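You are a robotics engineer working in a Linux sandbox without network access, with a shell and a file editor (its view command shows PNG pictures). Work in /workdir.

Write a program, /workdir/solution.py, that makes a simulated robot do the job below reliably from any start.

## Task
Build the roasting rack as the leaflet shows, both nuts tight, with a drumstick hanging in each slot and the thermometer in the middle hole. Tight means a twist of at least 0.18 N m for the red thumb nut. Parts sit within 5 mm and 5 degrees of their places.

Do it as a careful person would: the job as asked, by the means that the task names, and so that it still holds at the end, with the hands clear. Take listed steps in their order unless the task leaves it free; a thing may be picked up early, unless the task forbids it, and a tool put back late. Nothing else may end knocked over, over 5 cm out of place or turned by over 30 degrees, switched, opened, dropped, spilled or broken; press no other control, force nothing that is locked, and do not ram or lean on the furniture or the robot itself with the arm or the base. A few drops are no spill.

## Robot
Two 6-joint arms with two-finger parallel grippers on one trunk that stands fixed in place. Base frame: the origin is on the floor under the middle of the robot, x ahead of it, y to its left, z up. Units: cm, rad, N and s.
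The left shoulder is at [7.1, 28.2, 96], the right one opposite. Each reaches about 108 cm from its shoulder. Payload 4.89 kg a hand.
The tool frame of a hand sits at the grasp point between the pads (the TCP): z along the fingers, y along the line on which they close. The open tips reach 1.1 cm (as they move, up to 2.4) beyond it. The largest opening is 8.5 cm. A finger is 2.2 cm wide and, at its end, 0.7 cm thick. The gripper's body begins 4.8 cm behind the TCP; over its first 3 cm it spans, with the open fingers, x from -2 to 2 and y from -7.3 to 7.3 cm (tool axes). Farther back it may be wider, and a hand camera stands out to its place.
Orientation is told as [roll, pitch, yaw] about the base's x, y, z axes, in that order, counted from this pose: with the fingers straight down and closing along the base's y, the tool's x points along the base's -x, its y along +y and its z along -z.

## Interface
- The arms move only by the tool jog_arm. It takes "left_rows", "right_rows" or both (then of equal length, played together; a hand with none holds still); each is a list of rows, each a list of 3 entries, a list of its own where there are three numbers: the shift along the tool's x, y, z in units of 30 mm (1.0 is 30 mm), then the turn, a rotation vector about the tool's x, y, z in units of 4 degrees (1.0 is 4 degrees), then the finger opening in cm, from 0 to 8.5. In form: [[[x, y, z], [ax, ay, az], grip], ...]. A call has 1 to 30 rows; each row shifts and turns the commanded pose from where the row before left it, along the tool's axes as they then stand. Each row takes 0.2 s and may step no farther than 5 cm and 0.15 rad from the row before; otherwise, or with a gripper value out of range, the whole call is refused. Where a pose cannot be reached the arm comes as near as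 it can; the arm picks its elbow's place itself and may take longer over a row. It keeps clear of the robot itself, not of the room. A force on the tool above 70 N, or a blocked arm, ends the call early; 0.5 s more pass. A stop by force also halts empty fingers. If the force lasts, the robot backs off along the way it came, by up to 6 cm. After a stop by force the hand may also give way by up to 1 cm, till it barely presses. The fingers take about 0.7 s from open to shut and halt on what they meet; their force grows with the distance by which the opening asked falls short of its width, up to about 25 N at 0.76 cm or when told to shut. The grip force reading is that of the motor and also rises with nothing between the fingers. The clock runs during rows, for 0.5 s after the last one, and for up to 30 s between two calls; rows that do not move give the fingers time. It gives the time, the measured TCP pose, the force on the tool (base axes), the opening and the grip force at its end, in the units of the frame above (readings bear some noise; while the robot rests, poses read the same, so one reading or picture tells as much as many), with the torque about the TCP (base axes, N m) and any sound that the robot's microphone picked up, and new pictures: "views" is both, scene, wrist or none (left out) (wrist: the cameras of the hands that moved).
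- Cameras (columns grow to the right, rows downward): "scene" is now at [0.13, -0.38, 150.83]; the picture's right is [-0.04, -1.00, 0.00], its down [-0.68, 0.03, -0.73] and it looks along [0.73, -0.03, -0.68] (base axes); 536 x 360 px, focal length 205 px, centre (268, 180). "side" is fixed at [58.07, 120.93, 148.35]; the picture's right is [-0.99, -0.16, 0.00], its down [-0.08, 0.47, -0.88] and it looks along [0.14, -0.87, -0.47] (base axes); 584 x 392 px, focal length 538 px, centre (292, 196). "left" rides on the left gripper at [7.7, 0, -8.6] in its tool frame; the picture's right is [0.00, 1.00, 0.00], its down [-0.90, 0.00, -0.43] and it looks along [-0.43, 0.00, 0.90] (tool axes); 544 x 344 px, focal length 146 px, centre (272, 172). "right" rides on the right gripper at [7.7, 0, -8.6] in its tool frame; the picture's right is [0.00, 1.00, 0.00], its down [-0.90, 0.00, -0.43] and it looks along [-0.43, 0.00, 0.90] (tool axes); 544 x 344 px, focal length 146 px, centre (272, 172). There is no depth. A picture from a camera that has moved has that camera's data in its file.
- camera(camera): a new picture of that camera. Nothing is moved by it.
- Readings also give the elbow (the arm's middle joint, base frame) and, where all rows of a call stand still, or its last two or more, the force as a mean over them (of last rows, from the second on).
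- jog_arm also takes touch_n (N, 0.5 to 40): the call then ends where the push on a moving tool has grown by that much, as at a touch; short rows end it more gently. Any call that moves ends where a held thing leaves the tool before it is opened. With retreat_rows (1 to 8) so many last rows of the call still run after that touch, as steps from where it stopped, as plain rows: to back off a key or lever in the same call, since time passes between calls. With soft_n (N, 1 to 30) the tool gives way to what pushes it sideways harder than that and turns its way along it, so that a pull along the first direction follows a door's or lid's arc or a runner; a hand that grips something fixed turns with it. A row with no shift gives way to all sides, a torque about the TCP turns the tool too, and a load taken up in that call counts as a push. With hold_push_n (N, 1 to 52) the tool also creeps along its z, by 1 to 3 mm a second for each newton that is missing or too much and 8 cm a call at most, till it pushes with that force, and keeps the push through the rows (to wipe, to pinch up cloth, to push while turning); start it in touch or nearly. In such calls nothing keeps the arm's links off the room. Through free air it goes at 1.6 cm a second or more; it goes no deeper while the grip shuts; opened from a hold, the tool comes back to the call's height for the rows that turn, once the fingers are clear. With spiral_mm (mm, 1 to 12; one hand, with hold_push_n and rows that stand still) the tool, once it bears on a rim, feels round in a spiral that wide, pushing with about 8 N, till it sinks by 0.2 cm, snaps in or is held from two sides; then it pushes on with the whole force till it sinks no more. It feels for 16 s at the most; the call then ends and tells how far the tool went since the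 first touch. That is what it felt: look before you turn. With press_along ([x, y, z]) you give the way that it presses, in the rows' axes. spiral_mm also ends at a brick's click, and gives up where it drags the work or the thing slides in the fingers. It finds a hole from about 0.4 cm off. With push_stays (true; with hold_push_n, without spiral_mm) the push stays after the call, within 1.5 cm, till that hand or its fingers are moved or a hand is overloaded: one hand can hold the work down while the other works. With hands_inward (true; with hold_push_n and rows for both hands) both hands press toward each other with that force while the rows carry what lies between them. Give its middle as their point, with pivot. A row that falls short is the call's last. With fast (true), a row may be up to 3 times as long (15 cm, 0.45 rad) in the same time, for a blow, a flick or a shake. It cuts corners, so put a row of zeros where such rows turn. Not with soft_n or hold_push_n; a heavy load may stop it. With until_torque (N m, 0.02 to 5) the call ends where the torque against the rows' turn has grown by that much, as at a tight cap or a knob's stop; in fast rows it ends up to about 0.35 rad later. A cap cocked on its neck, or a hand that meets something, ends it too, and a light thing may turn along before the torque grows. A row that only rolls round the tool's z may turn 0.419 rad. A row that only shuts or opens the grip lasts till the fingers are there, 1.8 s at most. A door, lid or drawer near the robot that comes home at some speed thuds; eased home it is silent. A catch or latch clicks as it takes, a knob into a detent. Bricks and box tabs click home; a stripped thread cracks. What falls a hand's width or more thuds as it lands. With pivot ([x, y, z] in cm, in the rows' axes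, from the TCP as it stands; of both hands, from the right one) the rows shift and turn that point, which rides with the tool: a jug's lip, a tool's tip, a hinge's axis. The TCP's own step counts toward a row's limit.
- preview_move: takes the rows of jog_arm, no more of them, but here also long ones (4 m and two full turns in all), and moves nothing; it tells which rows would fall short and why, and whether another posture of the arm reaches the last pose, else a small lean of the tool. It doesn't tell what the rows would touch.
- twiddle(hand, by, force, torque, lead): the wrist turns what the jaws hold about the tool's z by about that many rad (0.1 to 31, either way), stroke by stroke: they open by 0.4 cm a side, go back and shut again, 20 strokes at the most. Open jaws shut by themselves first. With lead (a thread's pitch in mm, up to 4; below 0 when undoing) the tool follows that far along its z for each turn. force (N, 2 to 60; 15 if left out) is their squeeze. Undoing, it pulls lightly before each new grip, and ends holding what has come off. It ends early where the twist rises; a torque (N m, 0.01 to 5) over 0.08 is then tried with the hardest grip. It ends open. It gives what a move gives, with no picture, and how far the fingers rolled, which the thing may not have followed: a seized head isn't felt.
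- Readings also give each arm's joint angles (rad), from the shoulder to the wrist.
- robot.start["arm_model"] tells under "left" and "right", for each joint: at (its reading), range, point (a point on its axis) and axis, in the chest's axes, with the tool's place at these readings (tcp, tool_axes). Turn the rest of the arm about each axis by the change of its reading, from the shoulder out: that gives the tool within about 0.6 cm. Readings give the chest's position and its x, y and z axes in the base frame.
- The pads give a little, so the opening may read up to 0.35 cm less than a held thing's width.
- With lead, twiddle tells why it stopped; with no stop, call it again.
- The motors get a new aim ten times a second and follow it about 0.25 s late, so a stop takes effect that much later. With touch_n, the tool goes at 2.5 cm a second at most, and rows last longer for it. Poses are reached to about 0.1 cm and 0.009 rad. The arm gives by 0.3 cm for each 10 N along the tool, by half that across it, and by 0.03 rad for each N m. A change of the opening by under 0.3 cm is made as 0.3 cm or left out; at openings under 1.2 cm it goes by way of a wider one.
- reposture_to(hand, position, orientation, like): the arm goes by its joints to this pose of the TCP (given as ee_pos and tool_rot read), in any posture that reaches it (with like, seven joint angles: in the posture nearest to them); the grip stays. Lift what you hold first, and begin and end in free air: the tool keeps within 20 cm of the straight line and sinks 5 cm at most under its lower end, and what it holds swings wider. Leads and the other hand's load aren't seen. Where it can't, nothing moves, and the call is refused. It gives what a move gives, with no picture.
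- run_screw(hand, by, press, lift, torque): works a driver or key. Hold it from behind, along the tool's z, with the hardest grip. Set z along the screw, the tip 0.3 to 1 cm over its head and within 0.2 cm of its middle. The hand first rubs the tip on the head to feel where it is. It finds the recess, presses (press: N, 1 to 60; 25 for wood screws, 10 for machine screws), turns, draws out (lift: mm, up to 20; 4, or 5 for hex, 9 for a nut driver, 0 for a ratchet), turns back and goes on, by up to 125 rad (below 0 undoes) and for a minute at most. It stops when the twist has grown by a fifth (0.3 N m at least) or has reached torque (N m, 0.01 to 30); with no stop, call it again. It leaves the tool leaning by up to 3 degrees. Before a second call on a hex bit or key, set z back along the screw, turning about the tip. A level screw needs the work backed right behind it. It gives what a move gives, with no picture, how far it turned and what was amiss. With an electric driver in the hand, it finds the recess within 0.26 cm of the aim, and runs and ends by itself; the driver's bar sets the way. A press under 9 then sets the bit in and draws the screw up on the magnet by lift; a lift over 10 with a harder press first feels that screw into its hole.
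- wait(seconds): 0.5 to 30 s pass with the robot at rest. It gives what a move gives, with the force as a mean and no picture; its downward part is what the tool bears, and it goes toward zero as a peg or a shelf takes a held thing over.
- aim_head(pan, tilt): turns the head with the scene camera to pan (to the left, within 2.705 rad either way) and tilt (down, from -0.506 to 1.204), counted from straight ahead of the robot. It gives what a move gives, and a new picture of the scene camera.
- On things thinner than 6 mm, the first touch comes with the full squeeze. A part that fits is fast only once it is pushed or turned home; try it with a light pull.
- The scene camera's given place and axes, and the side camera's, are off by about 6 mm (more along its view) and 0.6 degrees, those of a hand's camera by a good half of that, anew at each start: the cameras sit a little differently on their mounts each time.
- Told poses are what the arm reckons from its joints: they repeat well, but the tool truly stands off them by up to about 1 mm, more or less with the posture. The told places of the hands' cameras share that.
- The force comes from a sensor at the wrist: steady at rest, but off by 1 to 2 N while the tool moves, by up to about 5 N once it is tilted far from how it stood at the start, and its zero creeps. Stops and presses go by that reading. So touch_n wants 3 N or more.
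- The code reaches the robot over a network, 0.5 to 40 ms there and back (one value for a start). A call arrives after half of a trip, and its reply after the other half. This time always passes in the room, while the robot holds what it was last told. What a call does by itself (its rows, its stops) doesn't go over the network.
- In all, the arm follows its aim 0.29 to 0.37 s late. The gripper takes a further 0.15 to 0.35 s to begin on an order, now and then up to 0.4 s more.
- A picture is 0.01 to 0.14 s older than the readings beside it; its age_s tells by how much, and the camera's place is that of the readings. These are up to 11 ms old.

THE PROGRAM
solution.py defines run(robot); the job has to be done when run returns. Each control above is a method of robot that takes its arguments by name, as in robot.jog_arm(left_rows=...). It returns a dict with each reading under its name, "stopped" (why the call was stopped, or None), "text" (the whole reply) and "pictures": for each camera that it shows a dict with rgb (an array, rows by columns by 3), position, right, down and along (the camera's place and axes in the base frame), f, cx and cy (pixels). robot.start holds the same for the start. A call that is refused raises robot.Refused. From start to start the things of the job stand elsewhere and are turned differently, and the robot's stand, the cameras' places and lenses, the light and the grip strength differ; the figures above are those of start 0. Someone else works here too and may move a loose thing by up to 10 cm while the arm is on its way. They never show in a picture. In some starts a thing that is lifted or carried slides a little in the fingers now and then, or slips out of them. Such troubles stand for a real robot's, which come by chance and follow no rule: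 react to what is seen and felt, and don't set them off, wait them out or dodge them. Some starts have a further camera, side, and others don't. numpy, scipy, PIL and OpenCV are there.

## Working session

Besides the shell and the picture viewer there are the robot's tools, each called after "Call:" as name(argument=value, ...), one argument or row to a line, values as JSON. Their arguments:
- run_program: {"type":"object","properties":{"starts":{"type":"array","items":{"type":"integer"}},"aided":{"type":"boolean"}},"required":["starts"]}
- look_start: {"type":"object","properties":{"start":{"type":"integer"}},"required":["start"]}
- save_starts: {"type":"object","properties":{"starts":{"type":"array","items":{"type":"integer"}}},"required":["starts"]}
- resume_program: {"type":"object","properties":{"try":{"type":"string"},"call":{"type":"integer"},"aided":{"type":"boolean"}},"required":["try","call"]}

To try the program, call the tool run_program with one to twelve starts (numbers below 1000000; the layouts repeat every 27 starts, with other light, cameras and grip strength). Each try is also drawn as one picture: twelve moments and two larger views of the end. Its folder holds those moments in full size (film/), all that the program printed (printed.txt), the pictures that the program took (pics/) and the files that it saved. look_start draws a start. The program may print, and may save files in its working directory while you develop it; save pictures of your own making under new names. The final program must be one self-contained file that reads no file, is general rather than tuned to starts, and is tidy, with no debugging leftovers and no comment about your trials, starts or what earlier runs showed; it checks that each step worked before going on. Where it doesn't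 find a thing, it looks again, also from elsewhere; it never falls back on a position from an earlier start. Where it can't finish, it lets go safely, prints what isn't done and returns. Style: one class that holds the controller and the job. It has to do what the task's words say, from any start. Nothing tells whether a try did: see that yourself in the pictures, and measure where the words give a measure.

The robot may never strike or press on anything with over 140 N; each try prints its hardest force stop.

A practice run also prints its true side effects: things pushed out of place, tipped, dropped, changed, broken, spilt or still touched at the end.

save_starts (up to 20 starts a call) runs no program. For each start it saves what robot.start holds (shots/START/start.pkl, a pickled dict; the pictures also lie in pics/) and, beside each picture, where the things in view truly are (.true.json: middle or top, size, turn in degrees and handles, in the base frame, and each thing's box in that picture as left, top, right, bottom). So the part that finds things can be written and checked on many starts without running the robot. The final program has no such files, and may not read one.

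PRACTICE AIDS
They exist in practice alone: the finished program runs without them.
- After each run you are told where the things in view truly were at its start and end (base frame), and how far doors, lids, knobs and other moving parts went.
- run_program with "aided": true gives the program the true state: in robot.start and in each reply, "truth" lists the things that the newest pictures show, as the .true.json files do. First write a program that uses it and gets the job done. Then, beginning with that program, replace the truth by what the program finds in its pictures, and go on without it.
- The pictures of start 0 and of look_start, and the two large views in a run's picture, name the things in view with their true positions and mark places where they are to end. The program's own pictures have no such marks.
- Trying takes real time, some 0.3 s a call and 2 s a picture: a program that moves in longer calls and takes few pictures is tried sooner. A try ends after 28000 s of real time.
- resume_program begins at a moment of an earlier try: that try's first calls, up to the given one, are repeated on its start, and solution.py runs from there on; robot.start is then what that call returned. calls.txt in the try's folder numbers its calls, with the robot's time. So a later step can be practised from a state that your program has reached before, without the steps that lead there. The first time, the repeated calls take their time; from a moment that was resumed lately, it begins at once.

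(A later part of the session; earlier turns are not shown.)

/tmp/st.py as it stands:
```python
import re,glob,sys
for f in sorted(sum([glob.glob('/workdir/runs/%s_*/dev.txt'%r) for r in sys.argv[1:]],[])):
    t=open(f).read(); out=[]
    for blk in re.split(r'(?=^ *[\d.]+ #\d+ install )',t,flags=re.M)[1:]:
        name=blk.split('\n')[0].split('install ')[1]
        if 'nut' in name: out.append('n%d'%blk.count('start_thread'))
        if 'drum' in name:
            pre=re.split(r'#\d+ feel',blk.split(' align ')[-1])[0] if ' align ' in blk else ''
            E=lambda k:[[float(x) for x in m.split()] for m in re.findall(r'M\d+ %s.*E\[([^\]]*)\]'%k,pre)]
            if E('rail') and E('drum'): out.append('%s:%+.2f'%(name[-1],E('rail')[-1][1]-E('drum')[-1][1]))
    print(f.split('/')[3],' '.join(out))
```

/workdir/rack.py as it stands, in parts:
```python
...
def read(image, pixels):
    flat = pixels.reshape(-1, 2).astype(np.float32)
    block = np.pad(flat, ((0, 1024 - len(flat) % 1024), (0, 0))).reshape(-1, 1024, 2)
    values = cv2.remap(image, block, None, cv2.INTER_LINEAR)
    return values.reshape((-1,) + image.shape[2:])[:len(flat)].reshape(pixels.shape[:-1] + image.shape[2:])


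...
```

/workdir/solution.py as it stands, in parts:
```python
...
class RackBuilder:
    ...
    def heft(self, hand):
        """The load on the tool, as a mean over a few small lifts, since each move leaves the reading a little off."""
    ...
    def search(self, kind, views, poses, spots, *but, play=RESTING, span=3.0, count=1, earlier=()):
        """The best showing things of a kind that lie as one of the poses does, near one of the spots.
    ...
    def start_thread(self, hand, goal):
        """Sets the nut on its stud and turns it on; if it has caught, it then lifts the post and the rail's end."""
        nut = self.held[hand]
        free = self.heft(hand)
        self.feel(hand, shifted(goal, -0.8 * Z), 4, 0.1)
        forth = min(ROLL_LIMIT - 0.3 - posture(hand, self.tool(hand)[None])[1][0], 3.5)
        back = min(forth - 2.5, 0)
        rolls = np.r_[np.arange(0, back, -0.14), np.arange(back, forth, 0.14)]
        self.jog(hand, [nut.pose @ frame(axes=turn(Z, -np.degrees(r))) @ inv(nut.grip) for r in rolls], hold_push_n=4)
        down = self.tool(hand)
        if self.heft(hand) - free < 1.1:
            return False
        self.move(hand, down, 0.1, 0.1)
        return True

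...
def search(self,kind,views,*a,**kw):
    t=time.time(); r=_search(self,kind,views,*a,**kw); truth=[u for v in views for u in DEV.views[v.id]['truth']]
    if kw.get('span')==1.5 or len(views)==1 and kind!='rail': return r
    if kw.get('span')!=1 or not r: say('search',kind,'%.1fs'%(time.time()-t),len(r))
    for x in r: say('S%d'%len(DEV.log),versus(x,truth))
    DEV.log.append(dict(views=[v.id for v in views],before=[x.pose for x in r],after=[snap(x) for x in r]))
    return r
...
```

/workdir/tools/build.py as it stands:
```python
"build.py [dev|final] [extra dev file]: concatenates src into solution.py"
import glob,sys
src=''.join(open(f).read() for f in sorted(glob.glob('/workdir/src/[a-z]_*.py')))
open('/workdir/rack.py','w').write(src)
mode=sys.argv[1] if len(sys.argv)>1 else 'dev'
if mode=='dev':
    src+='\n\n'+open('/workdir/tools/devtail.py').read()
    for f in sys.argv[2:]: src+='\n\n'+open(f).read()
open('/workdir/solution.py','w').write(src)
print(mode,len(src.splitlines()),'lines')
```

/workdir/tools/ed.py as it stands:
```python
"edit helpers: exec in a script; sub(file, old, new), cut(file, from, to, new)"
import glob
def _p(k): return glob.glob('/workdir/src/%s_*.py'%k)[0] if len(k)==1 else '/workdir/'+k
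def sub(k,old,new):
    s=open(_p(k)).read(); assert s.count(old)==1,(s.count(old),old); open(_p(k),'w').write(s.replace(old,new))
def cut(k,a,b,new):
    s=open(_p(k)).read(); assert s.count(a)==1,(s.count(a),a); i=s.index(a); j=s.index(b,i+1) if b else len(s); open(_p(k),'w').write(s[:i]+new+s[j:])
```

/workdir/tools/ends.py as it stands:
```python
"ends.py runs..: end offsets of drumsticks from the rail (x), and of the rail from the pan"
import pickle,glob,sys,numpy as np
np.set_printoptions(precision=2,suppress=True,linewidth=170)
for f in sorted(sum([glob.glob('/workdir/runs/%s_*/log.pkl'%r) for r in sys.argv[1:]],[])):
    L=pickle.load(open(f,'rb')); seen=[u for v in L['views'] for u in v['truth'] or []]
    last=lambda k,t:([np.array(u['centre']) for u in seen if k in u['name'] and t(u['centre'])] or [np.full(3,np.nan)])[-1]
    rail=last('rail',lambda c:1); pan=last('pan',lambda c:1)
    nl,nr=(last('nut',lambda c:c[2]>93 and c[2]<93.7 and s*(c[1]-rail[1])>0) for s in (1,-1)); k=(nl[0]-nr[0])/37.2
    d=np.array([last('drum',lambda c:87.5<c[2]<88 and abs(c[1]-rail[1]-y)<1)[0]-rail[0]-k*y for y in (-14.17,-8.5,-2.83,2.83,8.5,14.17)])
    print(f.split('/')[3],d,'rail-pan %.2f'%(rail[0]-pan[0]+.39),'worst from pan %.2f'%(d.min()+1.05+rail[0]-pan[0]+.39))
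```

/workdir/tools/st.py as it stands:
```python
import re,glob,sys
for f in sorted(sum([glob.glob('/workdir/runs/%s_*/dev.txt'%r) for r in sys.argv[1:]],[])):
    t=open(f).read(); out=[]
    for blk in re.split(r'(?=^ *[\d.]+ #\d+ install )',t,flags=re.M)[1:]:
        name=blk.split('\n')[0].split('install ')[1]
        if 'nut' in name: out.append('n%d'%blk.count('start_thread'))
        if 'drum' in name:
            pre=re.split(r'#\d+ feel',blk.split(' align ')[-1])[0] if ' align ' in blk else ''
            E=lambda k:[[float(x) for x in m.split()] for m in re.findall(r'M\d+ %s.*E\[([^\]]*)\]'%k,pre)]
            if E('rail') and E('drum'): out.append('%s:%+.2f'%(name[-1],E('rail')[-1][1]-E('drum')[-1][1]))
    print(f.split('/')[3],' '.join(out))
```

Call:
run_program(
  starts=[306,309,310,311,315,317,319,323],
  aided=true,
)

```text
start 306: the program ran to its end; ended at 1431 s after 670 calls; force stops 0; side effects: none; picture: runs/047_start306/film.png
truly, at the start (base frame, cm): rack post middle [70.5, 44.5, 84.6], turned -90.0 degrees; rack post middle [70.5, 37.5, 84.6], turned -90.0 degrees; slotted rail middle [97.0, 6.0, 77.0], turned -90.0 degrees; spiced drumstick middle [87.0, 46.0, 77.9], turned -90.0 degrees; spiced drumstick middle [87.0, 39.4, 77.9], turned -90.0 degrees; spiced drumstick middle [87.0, 32.8, 77.9], turned -90.0 degrees; spiced drumstick middle [87.0, -20.8, 77.9], turned -90.0 degrees; spiced drumstick middle [87.0, -27.4, 77.9], turned -90.0 degrees; spiced drumstick middle [87.0, -34.0, 77.9], turned -90.0 degrees; oven thermometer middle [70.5, -32.5, 80.1], turned -90.0 degrees; red thumb nut middle [69.0, -5.5, 76.2], turned -76.0 degrees; red thumb nut middle [100.6, -22.6, 76.2], turned 48.0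 degrees; ribbed meat tray middle [87.0, 39.4, 76.3], turned -90.0 degrees
truly, at the end (base frame, cm): rack post middle [83.9, 24.8, 84.6], turned -91.0 degrees; rack post middle [84.0, -12.5, 84.6], turned -91.0 degrees; slotted rail middle [83.7, 6.1, 92.5], turned -90.0 degrees; spiced drumstick middle [82.8, 8.9, 87.8], turned -99.0 degrees; spiced drumstick middle [82.8, 14.6, 87.8], turned -75.0 degrees; spiced drumstick middle [82.7, 20.3, 87.8], turned -70.0 degrees; spiced drumstick middle [82.7, -8.0, 87.8], turned -81.0 degrees; spiced drumstick middle [82.9, -2.3, 87.8], turned -75.0 degrees; spiced drumstick middle [82.8, 3.4, 87.8], turned -63.0 degrees; oven thermometer middle [85.4, 6.3, 90.0], turned -90.0 degrees; red thumb nut middle [84.0, -12.5, 93.5], turned -95.0 degrees; red thumb nut middle [83.9, 24.8, 93.5], turned 25.0 degrees
The rack is built.
real 2319 s, robot 1431 s, views 140

start 309: the program ran to its end; ended at 1480 s after 709 calls; force stops 0; side effects: none; picture: runs/047_start309/film.png
truly, at the start (base frame, cm): rack post middle [70.5, 44.5, 84.6], turned -90.0 degrees; rack post middle [70.5, 37.5, 84.6], turned -90.0 degrees; slotted rail middle [97.0, 6.0, 77.0], turned -90.0 degrees; spiced drumstick middle [87.0, 46.0, 77.9], turned -90.0 degrees; spiced drumstick middle [87.0, 39.4, 77.9], turned -90.0 degrees; spiced drumstick middle [87.0, 32.8, 77.9], turned -90.0 degrees; spiced drumstick middle [87.0, -20.8, 77.9], turned -90.0 degrees; spiced drumstick middle [87.0, -27.4, 77.9], turned -90.0 degrees; spiced drumstick middle [87.0, -34.0, 77.9], turned -90.0 degrees; oven thermometer middle [70.5, -32.5, 80.1], turned -90.0 degrees; red thumb nut middle [68.5, 10.8, 76.2], turned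 -9.0 degrees; red thumb nut middle [65.4, -33.1, 76.2], turned 104.0 degrees; ribbed meat tray middle [87.0, -27.4, 76.3], turned -90.0 degrees
truly, at the end (base frame, cm): rack post middle [84.0, 24.7, 84.6], turned -92.0 degrees; rack post middle [84.2, -12.5, 84.6], turned -91.0 degrees; slotted rail middle [83.8, 6.2, 92.5], turned -90.0 degrees; spiced drumstick middle [82.6, 14.7, 87.8], turned -91.0 degrees; spiced drumstick middle [82.6, 8.9, 87.8], turned -75.0 degrees; spiced drumstick middle [82.5, 20.4, 87.8], turned -76.0 degrees; spiced drumstick middle [83.0, -7.9, 87.8], turned -81.0 degrees; spiced drumstick middle [82.9, 3.3, 87.8], turned -87.0 degrees; spiced drumstick middle [82.9, -2.3, 87.8], turned -55.0 degrees; oven thermometer middle [85.4, 6.3, 89.9], turned -90.0 degrees; red thumb nut middle [84.0, 24.7, 93.5], turned -21.0 degrees; red thumb nut middle [84.2, -12.5, 93.5], turned 93.0 degrees
The rack is built.
real 2267 s, robot 1480 s, views 150

start 310: the program ran to its end; ended at 1416 s after 691 calls; force stops 0; side effects: none; picture: runs/047_start310/film.png
truly, at the start (base frame, cm): rack post middle [70.5, 39.5, 84.6], turned -90.0 degrees; rack post middle [70.5, 32.5, 84.6], turned -90.0 degrees; slotted rail middle [97.0, 1.0, 77.0], turned -90.0 degrees; spiced drumstick middle [87.0, 41.0, 77.9], turned -90.0 degrees; spiced drumstick middle [87.0, 34.4, 77.9], turned -90.0 degrees; spiced drumstick middle [87.0, 27.8, 77.9], turned -90.0 degrees; spiced drumstick middle [87.0, -25.8, 77.9], turned -90.0 degrees; spiced drumstick middle [87.0, -32.4, 77.9], turned -90.0 degrees; spiced drumstick middle [87.0, -39.0, 77.9], turned -90.0 degrees; oven thermometer middle [70.5, -37.5, 80.1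], turned -90.0 degrees; red thumb nut middle [68.1, -3.4, 76.2], turned 159.0 degrees; red thumb nut middle [73.2, -16.7, 76.2], turned 161.0 degrees; ribbed meat tray middle [87.0, -32.4, 76.3], turned -90.0 degrees; ribbed meat tray middle [87.0, 34.4, 76.3], turned -90.0 degrees; white prep board middle [83.0, 1.0, 78.4], turned -90.0 degrees; drip pan middle [84.5, 1.0, 77.2], turned -90.0 degrees
truly, at the end (base frame, cm): rack post middle [84.1, 19.7, 84.6], turned -92.0 degrees; rack post middle [83.9, -17.5, 84.6], turned -91.0 degrees; slotted rail middle [83.8, 1.1, 92.5], turned -90.0 degrees; spiced drumstick middle [82.8, 4.0, 87.8], turned -92.0 degrees; spiced drumstick middle [82.9, 9.6, 87.8], turned -74.0 degrees; spiced drumstick middle [82.9, 15.3, 87.8], turned -70.0 degrees; spiced drumstick middle [82.8, -13.2, 87.8], turned -59.0 degrees; spiced drumstick middle [82.7, -7.6, 87.8], turned -75.0 degrees; spiced drumstick middle [82.8, -1.6, 87.8], turned -63.0 degrees; oven thermometer middle [85.5, 1.2, 89.9], turned -89.0 degrees; red thumb nut middle [84.1, 19.7, 93.5], turned 143.0 degrees; red thumb nut middle [83.9, -17.5, 93.5], turned -4.0 degrees
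The rack is built.
real 2228 s, robot 1416 s, views 142

start 311: the program ran to its end; ended at 1321 s after 634 calls; force stops 0; side effects: none; picture: runs/047_start311/film.png
truly, at the start (base frame, cm): rack post middle [75.5, 44.5, 84.6], turned -90.0 degrees; rack post middle [75.5, 37.5, 84.6], turned -90.0 degrees; slotted rail middle [102.0, 6.0, 77.0], turned -90.0 degrees; spiced drumstick middle [92.0, 46.0, 77.9], turned -90.0 degrees; spiced drumstick middle [92.0, 39.4, 77.9], turned -90.0 degrees; spiced drumstick middle [92.0, 32.8, 77.9], turned -90.0 degrees; spiced drumstick middle [92.0, -20.8, 77.9], turned -90.0 degrees; spiced drumstick middle [92.0, -27.4, 77.9], turned -90.0 degrees; spiced drumstick middle [92.0, -34.0, 77.9], turned -90.0 degrees; oven thermometer middle [75.5, -32.5, 80.1], turned -90.0 degrees; red thumb nut middle [71.0, -25.5, 76.2], turned -29.0 degrees; red thumb nut middle [70.4, 7.6, 76.2], turned -149.0 degrees; ribbed meat tray middle [92.0, 39.4, 76.3], turned -90.0 degrees
truly, at the end (base frame, cm): rack post middle [89.0, 24.5, 84.6], turned -91.0 degrees; rack post middle [88.5, -12.6, 84.6], turned -92.0 degrees; slotted rail middle [88.6, 5.9, 92.5], turned -91.0 degrees; spiced drumstick middle [87.7, 8.9, 87.8], turned -87.0 degrees; spiced drumstick middle [87.8, 14.4, 87.8], turned -64.0 degrees; spiced drumstick middle [87.9, 20.1, 87.8], turned -71.0 degrees; spiced drumstick middle [87.3, -8.4, 87.8], turned -82.0 degrees; spiced drumstick middle [87.4, -2.7, 87.8], turned -82.0 degrees; spiced drumstick middle [87.6, 3.0, 87.8], turned -65.0 degrees; oven thermometer middle [90.3, 5.8, 90.0], turned -92.0 degrees; red thumb nut middle [88.5, -12.5, 93.5], turned -42.0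 degrees; red thumb nut middle [89.0, 24.4, 93.5], turned -136.0 degrees
The rack is built.
real 2041 s, robot 1321 s, views 132

start 315: the program ran to its end; ended at 1450 s after 661 calls; force stops 0; side effects: none; picture: runs/047_start315/film.png
truly, at the start (base frame, cm): rack post middle [70.5, 39.5, 84.6], turned -90.0 degrees; rack post middle [70.5, 32.5, 84.6], turned -90.0 degrees; slotted rail middle [97.0, 1.0, 77.0], turned -90.0 degrees; spiced drumstick middle [87.0, 41.0, 77.9], turned -90.0 degrees; spiced drumstick middle [87.0, 34.4, 77.9], turned -90.0 degrees; spiced drumstick middle [87.0, 27.8, 77.9], turned -90.0 degrees; spiced drumstick middle [87.0, -25.8, 77.9], turned -90.0 degrees; spiced drumstick middle [87.0, -32.4, 77.9], turned -90.0 degrees; spiced drumstick middle [87.0, -39.0, 77.9], turned -90.0 degrees; oven thermometer middle [70.5, -37.5, 80.1], turned -90.0 degrees; red thumb nut middle [70.9, -30.4, 76.2], turned 34.0 degrees; red thumb nut middle [63.5, -35.8, 75.2], turned -103.0 degrees; ribbed meat tray middle [87.0, -32.4, 76.3], turned -90.0 degrees; ribbed meat tray middle [87.0, 34.4, 76.3], turned -90.0 degrees
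truly, at the end (base frame, cm): rack post middle [84.2, -17.5, 84.6], turned -92.0 degrees; rack post middle [84.1, 19.7, 84.6], turned -92.0 degrees; slotted rail middle [84.0, 1.1, 92.5], turned -89.0 degrees; spiced drumstick middle [83.0, 3.9, 87.8], turned -99.0 degrees; spiced drumstick middle [83.0, 9.5, 87.8], turned -75.0 degrees; spiced drumstick middle [82.9, 15.3, 87.8], turned -75.0 degrees; spiced drumstick middle [83.2, -13.1, 87.8], turned -80.0 degrees; spiced drumstick middle [83.1, -7.5, 87.8], turned -72.0 degrees; spiced drumstick middle [83.1, -1.9, 87.8], turned -63.0 degrees; oven thermometer middle [85.6, 1.1, 89.9], turned -98.0 degrees; red thumb nut middle [84.2, -17.5, 93.5], turned 0.0 degrees; red thumb nut middle [84.1, 19.7, 93.5], turned 101.0 degrees
The rack is built.
real 2387 s, robot 1450 s, views 134

start 317: the program ran to its end; ended at 1454 s after 684 calls; force stops 0; side effects: none; picture: runs/047_start317/film.png
truly, at the start (base frame, cm): rack post middle [70.5, 34.5, 84.6], turned -90.0 degrees; rack post middle [70.5, 27.5, 84.6], turned -90.0 degrees; slotted rail middle [97.0, -4.0, 77.0], turned -90.0 degrees; spiced drumstick middle [87.0, 36.0, 77.9], turned -90.0 degrees; spiced drumstick middle [87.0, 29.4, 77.9], turned -90.0 degrees; spiced drumstick middle [87.0, 22.8, 77.9], turned -90.0 degrees; spiced drumstick middle [87.0, -30.8, 77.9], turned -90.0 degrees; spiced drumstick middle [87.0, -37.4, 77.9], turned -90.0 degrees; spiced drumstick middle [87.0, -44.0, 77.9], turned -90.0 degrees; oven thermometer middle [70.5, -42.5, 80.1], turned -90.0 degrees; red thumb nut middle [65.0, -24.6, 76.2], turned -40.0 degrees; red thumb nut middle [100.9, -28.7, 76.2], turned 55.0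 degrees
truly, at the end (base frame, cm): rack post middle [84.1, 14.8, 84.6], turned -91.0 degrees; rack post middle [84.2, -22.3, 84.6], turned -91.0 degrees; slotted rail middle [83.8, -3.9, 92.5], turned -90.0 degrees; spiced drumstick middle [82.8, 4.6, 87.8], turned -99.0 degrees; spiced drumstick middle [82.8, -1.0, 87.8], turned -77.0 degrees; spiced drumstick middle [82.8, 10.3, 87.8], turned -70.0 degrees; spiced drumstick middle [82.9, -18.0, 87.8], turned -80.0 degrees; spiced drumstick middle [82.9, -12.3, 87.8], turned -75.0 degrees; spiced drumstick middle [82.9, -6.6, 87.8], turned -66.0 degrees; oven thermometer middle [85.6, -3.8, 90.0], turned -90.0 degrees; red thumb nut middle [84.1, -22.3, 93.5], turned -58.0 degrees; red thumb nut middle [84.0, 14.8, 93.5], turned -10.0 degrees
The rack is built.
real 2327 s, robot 1454 s, views 144

start 319: the program ran to its end; ended at 1438 s after 660 calls; force stops 0; side effects: none; picture: runs/047_start319/film.png
truly, at the start (base frame, cm): rack post middle [70.5, 49.5, 84.6], turned -90.0 degrees; rack post middle [70.5, 42.5, 84.6], turned -90.0 degrees; slotted rail middle [97.0, 11.0, 77.0], turned -90.0 degrees; spiced drumstick middle [87.0, 51.0, 77.9], turned -90.0 degrees; spiced drumstick middle [87.0, 44.4, 77.9], turned -90.0 degrees; spiced drumstick middle [87.0, 37.8, 77.9], turned -90.0 degrees; spiced drumstick middle [87.0, -15.8, 77.9], turned -90.0 degrees; spiced drumstick middle [87.0, -22.4, 77.9], turned -90.0 degrees; spiced drumstick middle [87.0, -29.0, 77.9], turned -90.0 degrees; oven thermometer middle [70.5, -27.5, 80.1], turned -90.0 degrees; red thumb nut middle [63.2, 0.7, 75.2], turned 92.0 degrees; red thumb nut middle [73.1, -7.3, 76.2],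 turned 137.0 degrees; ribbed meat tray middle [87.0, 44.4, 76.3], turned -90.0 degrees; ribbed meat tray middle [87.0, -22.4, 76.3], turned -90.0 degrees
truly, at the end (base frame, cm): rack post middle [84.3, -7.6, 84.6], turned -92.0 degrees; rack post middle [84.3, 29.6, 84.6], turned -92.0 degrees; slotted rail middle [84.1, 10.9, 92.5], turned -90.0 degrees; spiced drumstick middle [83.1, 19.4, 87.8], turned -98.0 degrees; spiced drumstick middle [83.1, 13.7, 87.8], turned -63.0 degrees; spiced drumstick middle [83.0, 25.1, 87.8], turned -69.0 degrees; spiced drumstick middle [83.2, -3.2, 87.8], turned -80.0 degrees; spiced drumstick middle [83.1, 2.5, 87.8], turned -80.0 degrees; spiced drumstick middle [83.1, 8.0, 87.8], turned -62.0 degrees; oven thermometer middle [85.7, 11.0, 89.9], turned -90.0 degrees; red thumb nut middle [84.3, 29.6, 93.5], turned -76.0 degrees; red thumb nut middle [84.3, -7.6, 93.5], turned 103.0 degrees
The rack is built.
real 2208 s, robot 1438 s, views 136

start 323: the program ran to its end; ended at 1316 s after 633 calls; force stops 0; side effects: none; picture: runs/047_start323/film.png
truly, at the start (base frame, cm): rack post middle [75.5, 49.5, 84.6], turned -90.0 degrees; rack post middle [75.5, 42.5, 84.6], turned -90.0 degrees; slotted rail middle [102.0, 11.0, 77.0], turned -90.0 degrees; spiced drumstick middle [92.0, 51.0, 77.9], turned -90.0 degrees; spiced drumstick middle [92.0, 44.4, 77.9], turned -90.0 degrees; spiced drumstick middle [92.0, 37.8, 77.9], turned -90.0 degrees; spiced drumstick middle [92.0, -15.8, 77.9], turned -90.0 degrees; spiced drumstick middle [92.0, -22.4, 77.9], turned -90.0 degrees; spiced drumstick middle [92.0, -29.0, 77.9], turned -90.0 degrees; oven thermometer middle [75.5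, -27.5, 80.1], turned -90.0 degrees; red thumb nut middle [77.5, 13.6, 76.2], turned -112.0 degrees; red thumb nut middle [72.1, 12.7, 76.2], turned 110.0 degrees; ribbed meat tray middle [92.0, -22.4, 76.3], turned -90.0 degrees
truly, at the end (base frame, cm): rack post middle [89.0, 29.5, 84.6], turned -92.0 degrees; rack post middle [88.4, -7.6, 84.6], turned -91.0 degrees; slotted rail middle [88.5, 10.9, 92.5], turned -91.0 degrees; spiced drumstick middle [87.6, 13.8, 87.8], turned -90.0 degrees; spiced drumstick middle [87.7, 19.4, 87.8], turned -71.0 degrees; spiced drumstick middle [87.9, 25.1, 87.8], turned -72.0 degrees; spiced drumstick middle [87.2, -3.2, 87.8], turned -88.0 degrees; spiced drumstick middle [87.5, 8.1, 87.8], turned -90.0 degrees; spiced drumstick middle [87.3, 2.4, 87.8], turned -58.0 degrees; oven thermometer middle [90.2, 10.8, 89.9], turned -91.0 degrees; red thumb nut middle [89.0, 29.4, 93.5], turned -126.0 degrees; red thumb nut middle [88.4, -7.6, 93.5], turned 78.0 degrees
The rack is built.
real 2010 s, robot 1316 s, views 134
```

```bash
cd /workdir && python tools/ends.py 047; python tools/st.py 047; for f in runs/047_*/dev.txt; do echo -n "$(echo $f | cut -d/ -f2) aligns $(grep -c 'align .* the drumstick' $f) takes $(grep -c ' take .* drumstick' $f) heft "; python - "$f" <<'E'
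import re,sys
v=[float(x) for x in re.findall(r'-> (-?[\d.]+(?:e-?\d+)?)\s*$',open(sys.argv[1]).read(),flags=re.M)]
print([round(b-a,1) for a,b in zip(v[::2],v[1::2])])
E
done; sed -n '/install the drumstick in slot 4/,/install the thermo/p' runs/047_start309/dev.txt | cut -c1-170 | sed 's/  */ /g; s/\[ /[/g; s/ \]/]/g' | grep -v "jaws\|#[0-9]* \(heft\|feel\|close\|release\)" | cut -c1-140 | tail -16
```

```text
047_start306 [-1.04 -0.82 -0.91 -0.89 -0.88 -0.96] rail-pan -0.21 worst from pan -0.20
047_start309 [-0.88 -0.95 -0.92 -1.18 -1.15 -1.22] rail-pan -0.31 worst from pan -0.48
047_start310 [-0.92 -1.05 -0.98 -1.02 -0.95 -0.98] rail-pan -0.11 worst from pan -0.11
047_start311 [-1.11 -1.09 -0.96 -0.94 -0.91 -0.89] rail-pan -0.11 worst from pan -0.17
047_start315 [-0.84 -0.92 -0.91 -0.99 -0.98 -1.06] rail-pan -0.11 worst from pan -0.12
047_start317 [-0.94 -0.92 -0.91 -0.99 -0.98 -0.96] rail-pan -0.31 worst from pan -0.25
047_start319 [-0.9 -1.  -1.  -1.  -1.  -1.1] rail-pan -0.11 worst from pan -0.16
047_start323 [-1.07 -1.06 -0.95 -0.95 -0.94 -0.83] rail-pan -0.11 worst from pan -0.13
047_start306 n1 n1 3:+0.05 2:+0.06 1:+0.01 4:+0.08 5:+0.16 6:+0.07
047_start309 n1 n2 3:-0.03 2:+0.00 1:-0.05 4:-0.04 5:+0.09 6:+0.11
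047_start310 n3 n1 3:+0.04 2:-0.03 1:-0.15 4:+0.09 5:+0.10 6:+0.11
047_start311 n1 n1 3:+0.00 2:-0.09 1:-0.16 4:+0.14 5:-0.07 6:-0.01
047_start315 n1 n1 3:-0.08 2:-0.06 1:-0.15 4:-0.01 5:+0.04 6:+0.00
047_start317 n1 n1 3:-0.10 2:-0.06 1:-0.02 4:+0.02 5:+0.13 6:+0.09
047_start319 n1 n1 3:+0.05 2:+0.11 1:+0.06 4:+0.06 5:+0.03 6:+0.04
047_start323 n1 n1 3:-0.03 2:-0.04 1:-0.02 4:-0.01 5:+0.08 6:+0.02
047_start306 aligns 6 takes 6 heft [2.2, 3.1]
047_start309 aligns 6 takes 6 heft [2.0, -0.1, 2.7]
047_start310 aligns 6 takes 6 heft [-0.2, 0.0, 1.7, 3.7]
047_start311 aligns 6 takes 6 heft [1.8, 3.2]
047_start315 aligns 6 takes 6 heft [1.8, 3.8]
047_start317 aligns 6 takes 6 heft [2.2, 4.3]
047_start319 aligns 6 takes 6 heft [2.0, 3.5]
047_start323 aligns 6 takes 6 heft [1.7, 2.4]
1369.4 S101 rail sup 0.40 at [83.6 6.43 92.5] lean 0.0/0 E[-0.2 0.23 0.]
1369.4 M102 drumstick 5 sup 0.23 at [78.94 20.48 88.55] lean 9.9/6 E[0.34 0.08 -0.15] mv 0.15
1369.4 M102 rail sup 0.48 at [83.67 6.41 92.46] lean 0.2/0 E[-0.13 0.21 -0.04] mv 0.08
1373.4 S103 rail sup 0.42 at [83.62 6.37 92.5] lean 0.0/0 E[-0.18 0.17 0.]
1373.4 M104 drumstick 5 sup 0.30 at [78.08 20.57 88.64] lean 0.8/1 E[0.18 0.07 -0.36] mv 0.31
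1373.4 M104 rail sup 0.49 at [83.67 6.38 92.46] lean 0.1/0 E[-0.13 0.18 -0.04] mv 0.06
1379.4 -> False short [-0.04 0.09 -0.09] p [81.43, 20.68, 87.22] F [-0.5, 0.0, 3.3] T [0.14, 0.59, 0.03] gap 4.16/4.1
1381.5 S105 rail sup 0.43 at [83.61 6.4 92.5] lean 0.0/0 E[-0.19 0.2 0.]
1381.5 M106 drumstick 5 sup 0.25 at [82.51 20.39 89.23] lean 2.0/1 E[-0.09 0.09 0.03] mv 0.49
1385.1 -> False short [0.04 -0.02 0.02] p [81.15, 20.79, 85.91] F [-0.2, 0.0, 3.6] T [0.16, 0.64, 0.03] gap 4.16/4.3
1389.3 #656 nudge left drumstick 5 the drumstick in slot 6
1401.7 -> False short [0.08 -0.05 0.04] p [79.17, 21.03, 94.61] F [-1.0, -0.2, 4.5] T [0.13, 0.58, 0.05] gap 0.0/29.8
1403.4 #662 inspect left drumstick 5 the drumstick in slot 6
1410.8 S107 rail sup 0.37 at [83.67 6.29 92.5] lean 0.0/0 E[-0.13 0.09 0.]
1410.8 M108 drumstick 5 sup 0.38 at [82.51 20.46 87.76] lean 0.7/0 E[-0.09 0.06 -0.04] mv 0.11
1410.8 #667 install the thermometer
```

```bash
cd /workdir && python - <<'E'
exec(open('tools/ed.py').read())
sub('f',"if self.heft(hand) - free < 1.1:","if self.heft(hand) - free < 1.0:")
E
python tools/build.py final && awk 'length>120{print FILENAME": "FNR}' solution.py; python -m pyflakes solution.py 2>&1 | head; python - <<'E'
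import re,ast
s=open('/workdir/solution.py').read(); t=ast.parse(s)
names=set()
for n in ast.walk(t):
    if isinstance(n,(ast.FunctionDef,ast.ClassDef)): names.add(n.name)
for n in t.body:
    if isinstance(n,ast.Assign):
        for x in ast.walk(n.targets[0]):
            if isinstance(x,ast.Name): names.add(x.id)
print('unused',[n for n in names if len(re.findall(r'\b%s\b'%n,s))<2]); print('classes',[n.name for n in ast.walk(t) if isinstance(n,ast.ClassDef)])
print([l for l in s.split('\n') if re.search(r'open\(|truth|pickle|print\(',l)])
E
sed -n 1,200p solution.py
```

```text
final 1633 lines
python3.13: No module named pyflakes
unused ['__init__']
classes ['RackBuilder']
['        print(f"Not quite home: {seat.name} hangs short of the slot\'s end.")', '                print(f"Trouble with {seat.name}: {trouble}.")', '            print("The rack is built.")', '            print(f"Stopped, as {trouble}. Not done: {\', \'.join(undone + [seat.name for seat in seats])}.")']
"""Builds the roasting rack: posts, rail, nuts, drumsticks and thermometer.

Parts are found by fitting their outlines to the hand cameras' pictures. One hand carries
a part while the other watches, so that the part and its seat are measured together.
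"""
import contextlib
import itertools
from types import SimpleNamespace as Record

import cv2
import numpy as np
from numpy.linalg import inv, norm
from scipy.sparse.csgraph import dijkstra
from scipy.spatial.transform import Rotation

X, Y, Z = np.eye(3)
DOWNWARD = np.diag([-1.0, 1.0, -1.0])
GREY = np.array([0.33, 0.34, 0.33])
RED = np.array([1.0, -0.5, -0.5])


def unit(vector):
    return vector / np.maximum(norm(vector, axis=-1, keepdims=True), 1e-9)


def turn(axis, degrees):
    return Rotation.from_rotvec(np.radians(degrees) * unit(np.asarray(axis, float))).as_matrix()


def frame(origin=(0, 0, 0), axes=np.eye(3)):
    pose = np.eye(4)
    pose[:3, :3], pose[:3, 3] = axes, origin
    return pose


def at(pose, points=(0, 0, 0)):
    return np.asarray(points, float) @ pose[:3, :3].T + pose[:3, 3]


def shifted(pose, shift):
    return frame(pose[:3, 3] + shift, pose[:3, :3])


def twist(vector):
    return frame(vector[:3], Rotation.from_rotvec(vector[3:]).as_matrix())


def grid(*spans):
    """All points of a grid; each span is (from, to, step) or one value."""
    lines = [np.arange(s[0], s[1] + 1e-6, s[2]) if np.ndim(s) else [float(s)] for s in spans]
    return np.stack(np.meshgrid(*lines, indexing="ij"), -1).reshape(-1, len(spans))


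def aim(tilt=0.0, heading=0.0, spin=0.0):
    """Tool axes: fingers down, spun about the vertical, then tilted toward the heading."""
    return turn(Z, heading) @ turn(Y, -tilt) @ turn(Z, spin) @ DOWNWARD


def swing(start, end):
    """The shortest turn from one pose to another, as a rotation vector in the first one's axes."""
    return Rotation.from_matrix(start[:3, :3].T @ end[:3, :3]).as_rotvec()


def between(start, end, step, angle, windings=0):
    """Poses on the straight way from start to end, with whole extra turns about the tool's z."""
    shift, rotation = at(end) - at(start), swing(start, end)
    whole = norm(rotation + 2 * np.pi * windings * Z) + abs(windings) * norm(rotation[:2])
    count = int(np.ceil(max(norm(shift) / step, whole / angle, 1)))
    share = np.arange(1, count + 1)[:, None] / count
    poses = np.tile(np.eye(4), (count, 1, 1))
    poses[:, :3, 3] = at(start) + share * shift
    turns = Rotation.from_rotvec(share * rotation) * Rotation.from_rotvec(share * 2 * np.pi * windings * Z)
    poses[:, :3, :3] = start[:3, :3] @ turns.as_matrix()
    return poses


def lean(pose):
    """The angle between a pose's z and the vertical, in degrees."""
    return np.degrees(np.arccos(np.clip(pose[2, 2], -1, 1)))


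def levelled(pose):
    return frame(at(pose), turn(Z, np.degrees(np.arctan2(-pose[0, 1], pose[1, 1]))))


# Solids are rounded boxes, one to a row: middle, axes, half sizes, radius.

def box(middle, half=(0, 0, 0), radius=0.0):
    return np.r_[middle, np.eye(3).ravel(), half, radius][None]


def placed(solids, pose):
    axes = pose[:3, :3] @ solids[:, 3:12].reshape(-1, 3, 3)
    return np.column_stack([at(pose, solids[:, :3]), axes.reshape(-1, 9), solids[:, 12:]])


def as_solids(balls):
    return np.column_stack([balls[:, :3], np.tile(box((0, 0, 0))[0, 3:15], (len(balls), 1)), balls[:, 3]])


def as_balls(solids):
    balls = []
    for solid in solids:
        inner = max(solid[12:15].min(), 0.5)
        lines = [np.linspace(-h, h, int(np.ceil(2 * h / 1.3)) + 1) for h in np.maximum(solid[12:15] - inner, 0)]
        points = np.array(list(itertools.product(*lines))) @ solid[3:12].reshape(3, 3).T + solid[:3]
        balls.append(np.column_stack([points, np.full(len(points), solid[15] + inner * solid[12:15].all())]))
    return np.vstack(balls)


def in_solids(points, solids):
    axes = solids[:, 3:12].reshape(-1, 3, 3)
    local = (points @ axes.transpose(1, 0, 2).reshape(3, -1)).reshape(points.shape[:-1] + (-1, 3))
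    return local - np.einsum("mi,mij->mj", solids[:, :3], axes)


def clearance(balls, solids):
    """The least distance from a set of balls (middle, radius) to the solids."""
    beyond = np.abs(in_solids(balls[..., :3], solids)) - solids[:, 12:15]
    distance = norm(np.maximum(beyond, 0), axis=-1) + np.minimum(beyond.max(-1), 0) - solids[:, 15]
    return (distance.min(-1) - balls[..., 3]).min(-1)


def hidden(eye, points, solids):
    """Which points the solids hide from the eye."""
    start = in_solids(eye, solids)
    way = in_solids(points + 0.45 * unit(eye - points), solids) - start + 1e-9
    half = solids[:, 12:15] + 0.85 * solids[:, 15:]
    first, second = (-half - start) / way, (half - start) / way
    enter, leave = np.minimum(first, second).max(-1), np.maximum(first, second).min(-1)
    return ((enter < leave) & (enter < 1) & (enter > 0)).any(-1)


# The robot's build.

SIDE = {"left": 1, "right": -1}
OTHER = {"left": "right", "right": "left"}
UPPER_ARM, FOREARM, WRIST_OFFSET, WRIST_LINK, HAND_LENGTH = 42.5, 39.2, 13.4, 10.0, 24.2
ROLL_LIMIT = 2.94
CAMERA = frame((7.7, 0, -8.6), turn(Y, -25.5) @ turn(Z, 90))


def finger_reach(gap):
    """How far the finger tips stand beyond the TCP."""
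    return 2.4 - 1.3 * (gap / 8.5) ** 2.5


def hand_balls(gap):
    inner, tip = gap / 2, finger_reach(gap)
    finger = [(x, inner + 0.35, tip - back, 0.36) for x in (-0.75, 0, 0.75) for back in (0.36, 1.1, 1.9, 2.7, 3.4)]
    finger += [(0, inner + 0.8, tip - back, 0.5) for back in (1.4, 2.3, 3.2)]
    finger += [(0, inner + 2.5, tip - 5.0, 0.9), (0, 4.3 + 0.5 * inner, tip - 6.8, 0.9),
               (0, 5.4 + 0.2 * inner, -7.0, 1.0), (0, 4.0, -8.2, 1.3), (0, 1.5, -6.9, 2.0)]
    finger += [(x, y, z, 0.9) for x in (-1.05, 1.05)
               for y, z in ((inner + 0.9, tip - 4.4), (0.6 * inner + 1.1, tip - 6.2))]
    body = [(0, 0, -z, 4.3) for z in (12, 15, 18, 21, 24, 27)]
    body += [(-4.6, 0, -9.5, 2.3), (8.2, 0, -9.7, 2.1), (5.3, 0, -11.3, 1.2)]
    return np.vstack([finger, np.multiply(finger, (1, -1, 1, 1)), body])


def posture(hand, poses):
    """For each pose of the tool: the reach to spare, the wrist's roll and balls round the arm."""
    base = np.array([6.0, 42.0 * SIDE[hand], 96.0])
    along = poses[:, :3, 2]
    wrist = poses[:, :3, 3] - HAND_LENGTH * along - base
    bearing = np.arctan2(wrist[:, 1], wrist[:, 0]) + SIDE[hand] * np.arcsin(
        WRIST_OFFSET / np.maximum(norm(wrist[:, :2], axis=1), WRIST_OFFSET))
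    ahead = np.stack([np.cos(bearing), np.sin(bearing), 0 * bearing], 1)
    left = np.cross(Z, ahead)
    link = unit(np.cross(along, left))
    hub = wrist - WRIST_LINK * link
    end = hub - left * np.sum(hub * left, 1, keepdims=True)
    span = norm(end, axis=1)
    bend = np.arccos(np.clip((span ** 2 + UPPER_ARM ** 2 - FOREARM ** 2) / (2 * span * UPPER_ARM), -1, 1))
    rise = (np.arctan2(end[:, 2], np.sum(end * ahead, 1)) + bend)[:, None]
    elbow = UPPER_ARM * (np.cos(rise) * ahead + np.sin(rise) * Z)
    inward = -SIDE[hand] * left
    chain = [(wrist, 5.0), ((wrist + hub) / 2, 5.0), (hub, 5.5), ((hub + end) / 2, 5.5), (end, 7.2),
             (end - 3 * inward, 5.5), (elbow, 7.0), (elbow + 13.8 * inward, 7.0)]
    chain += [(end + k * (elbow - end) / 6, 5.0) for k in range(1, 6)]
    balls = np.stack([np.column_stack([base + p, np.full(len(p), r)]) for p, r in chain], 1)
    spare = np.where(np.abs(np.sum(along * left, 1)) < 0.93, UPPER_ARM + FOREARM - span, -1)
    roll = np.arctan2(np.sum(link * poses[:, :3, 1], 1), -np.sum(link * poses[:, :3, 0], 1))
    return spare, roll, balls


def carried(balls, poses):
    middles = balls[:, :3] @ poses[:, :3, :3].transpose(0, 2, 1) + poses[:, None, :3, 3]
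    return np.concatenate([middles, np.broadcast_to(balls[:, 3:], middles.shape[:2] + (1,))], -1)


def sighting(target, axes, distance, right=0.0, up=8.0):
    """The pose of the tool whose camera sees the target from this far, so many degrees off centre."""
    seen = unit(np.array([np.tan(np.radians(right)), -np.tan(np.radians(up)), 1]))
    return frame(target - axes @ at(CAMERA, distance * seen), axes)


# An outline is an array with a row for each sample of an edge: its place, its direction,
# the way outward, and a tint. The tint is the colour in which the inside exceeds the
# outside; zero accepts any contrast.
```

```bash
cd /workdir && cp solution.py backup/final_048.py && cp -r src backup/src_048 && md5sum solution.py
```

```text
90d1a866a4f10cd153f0ba61b4285c71  solution.py
```

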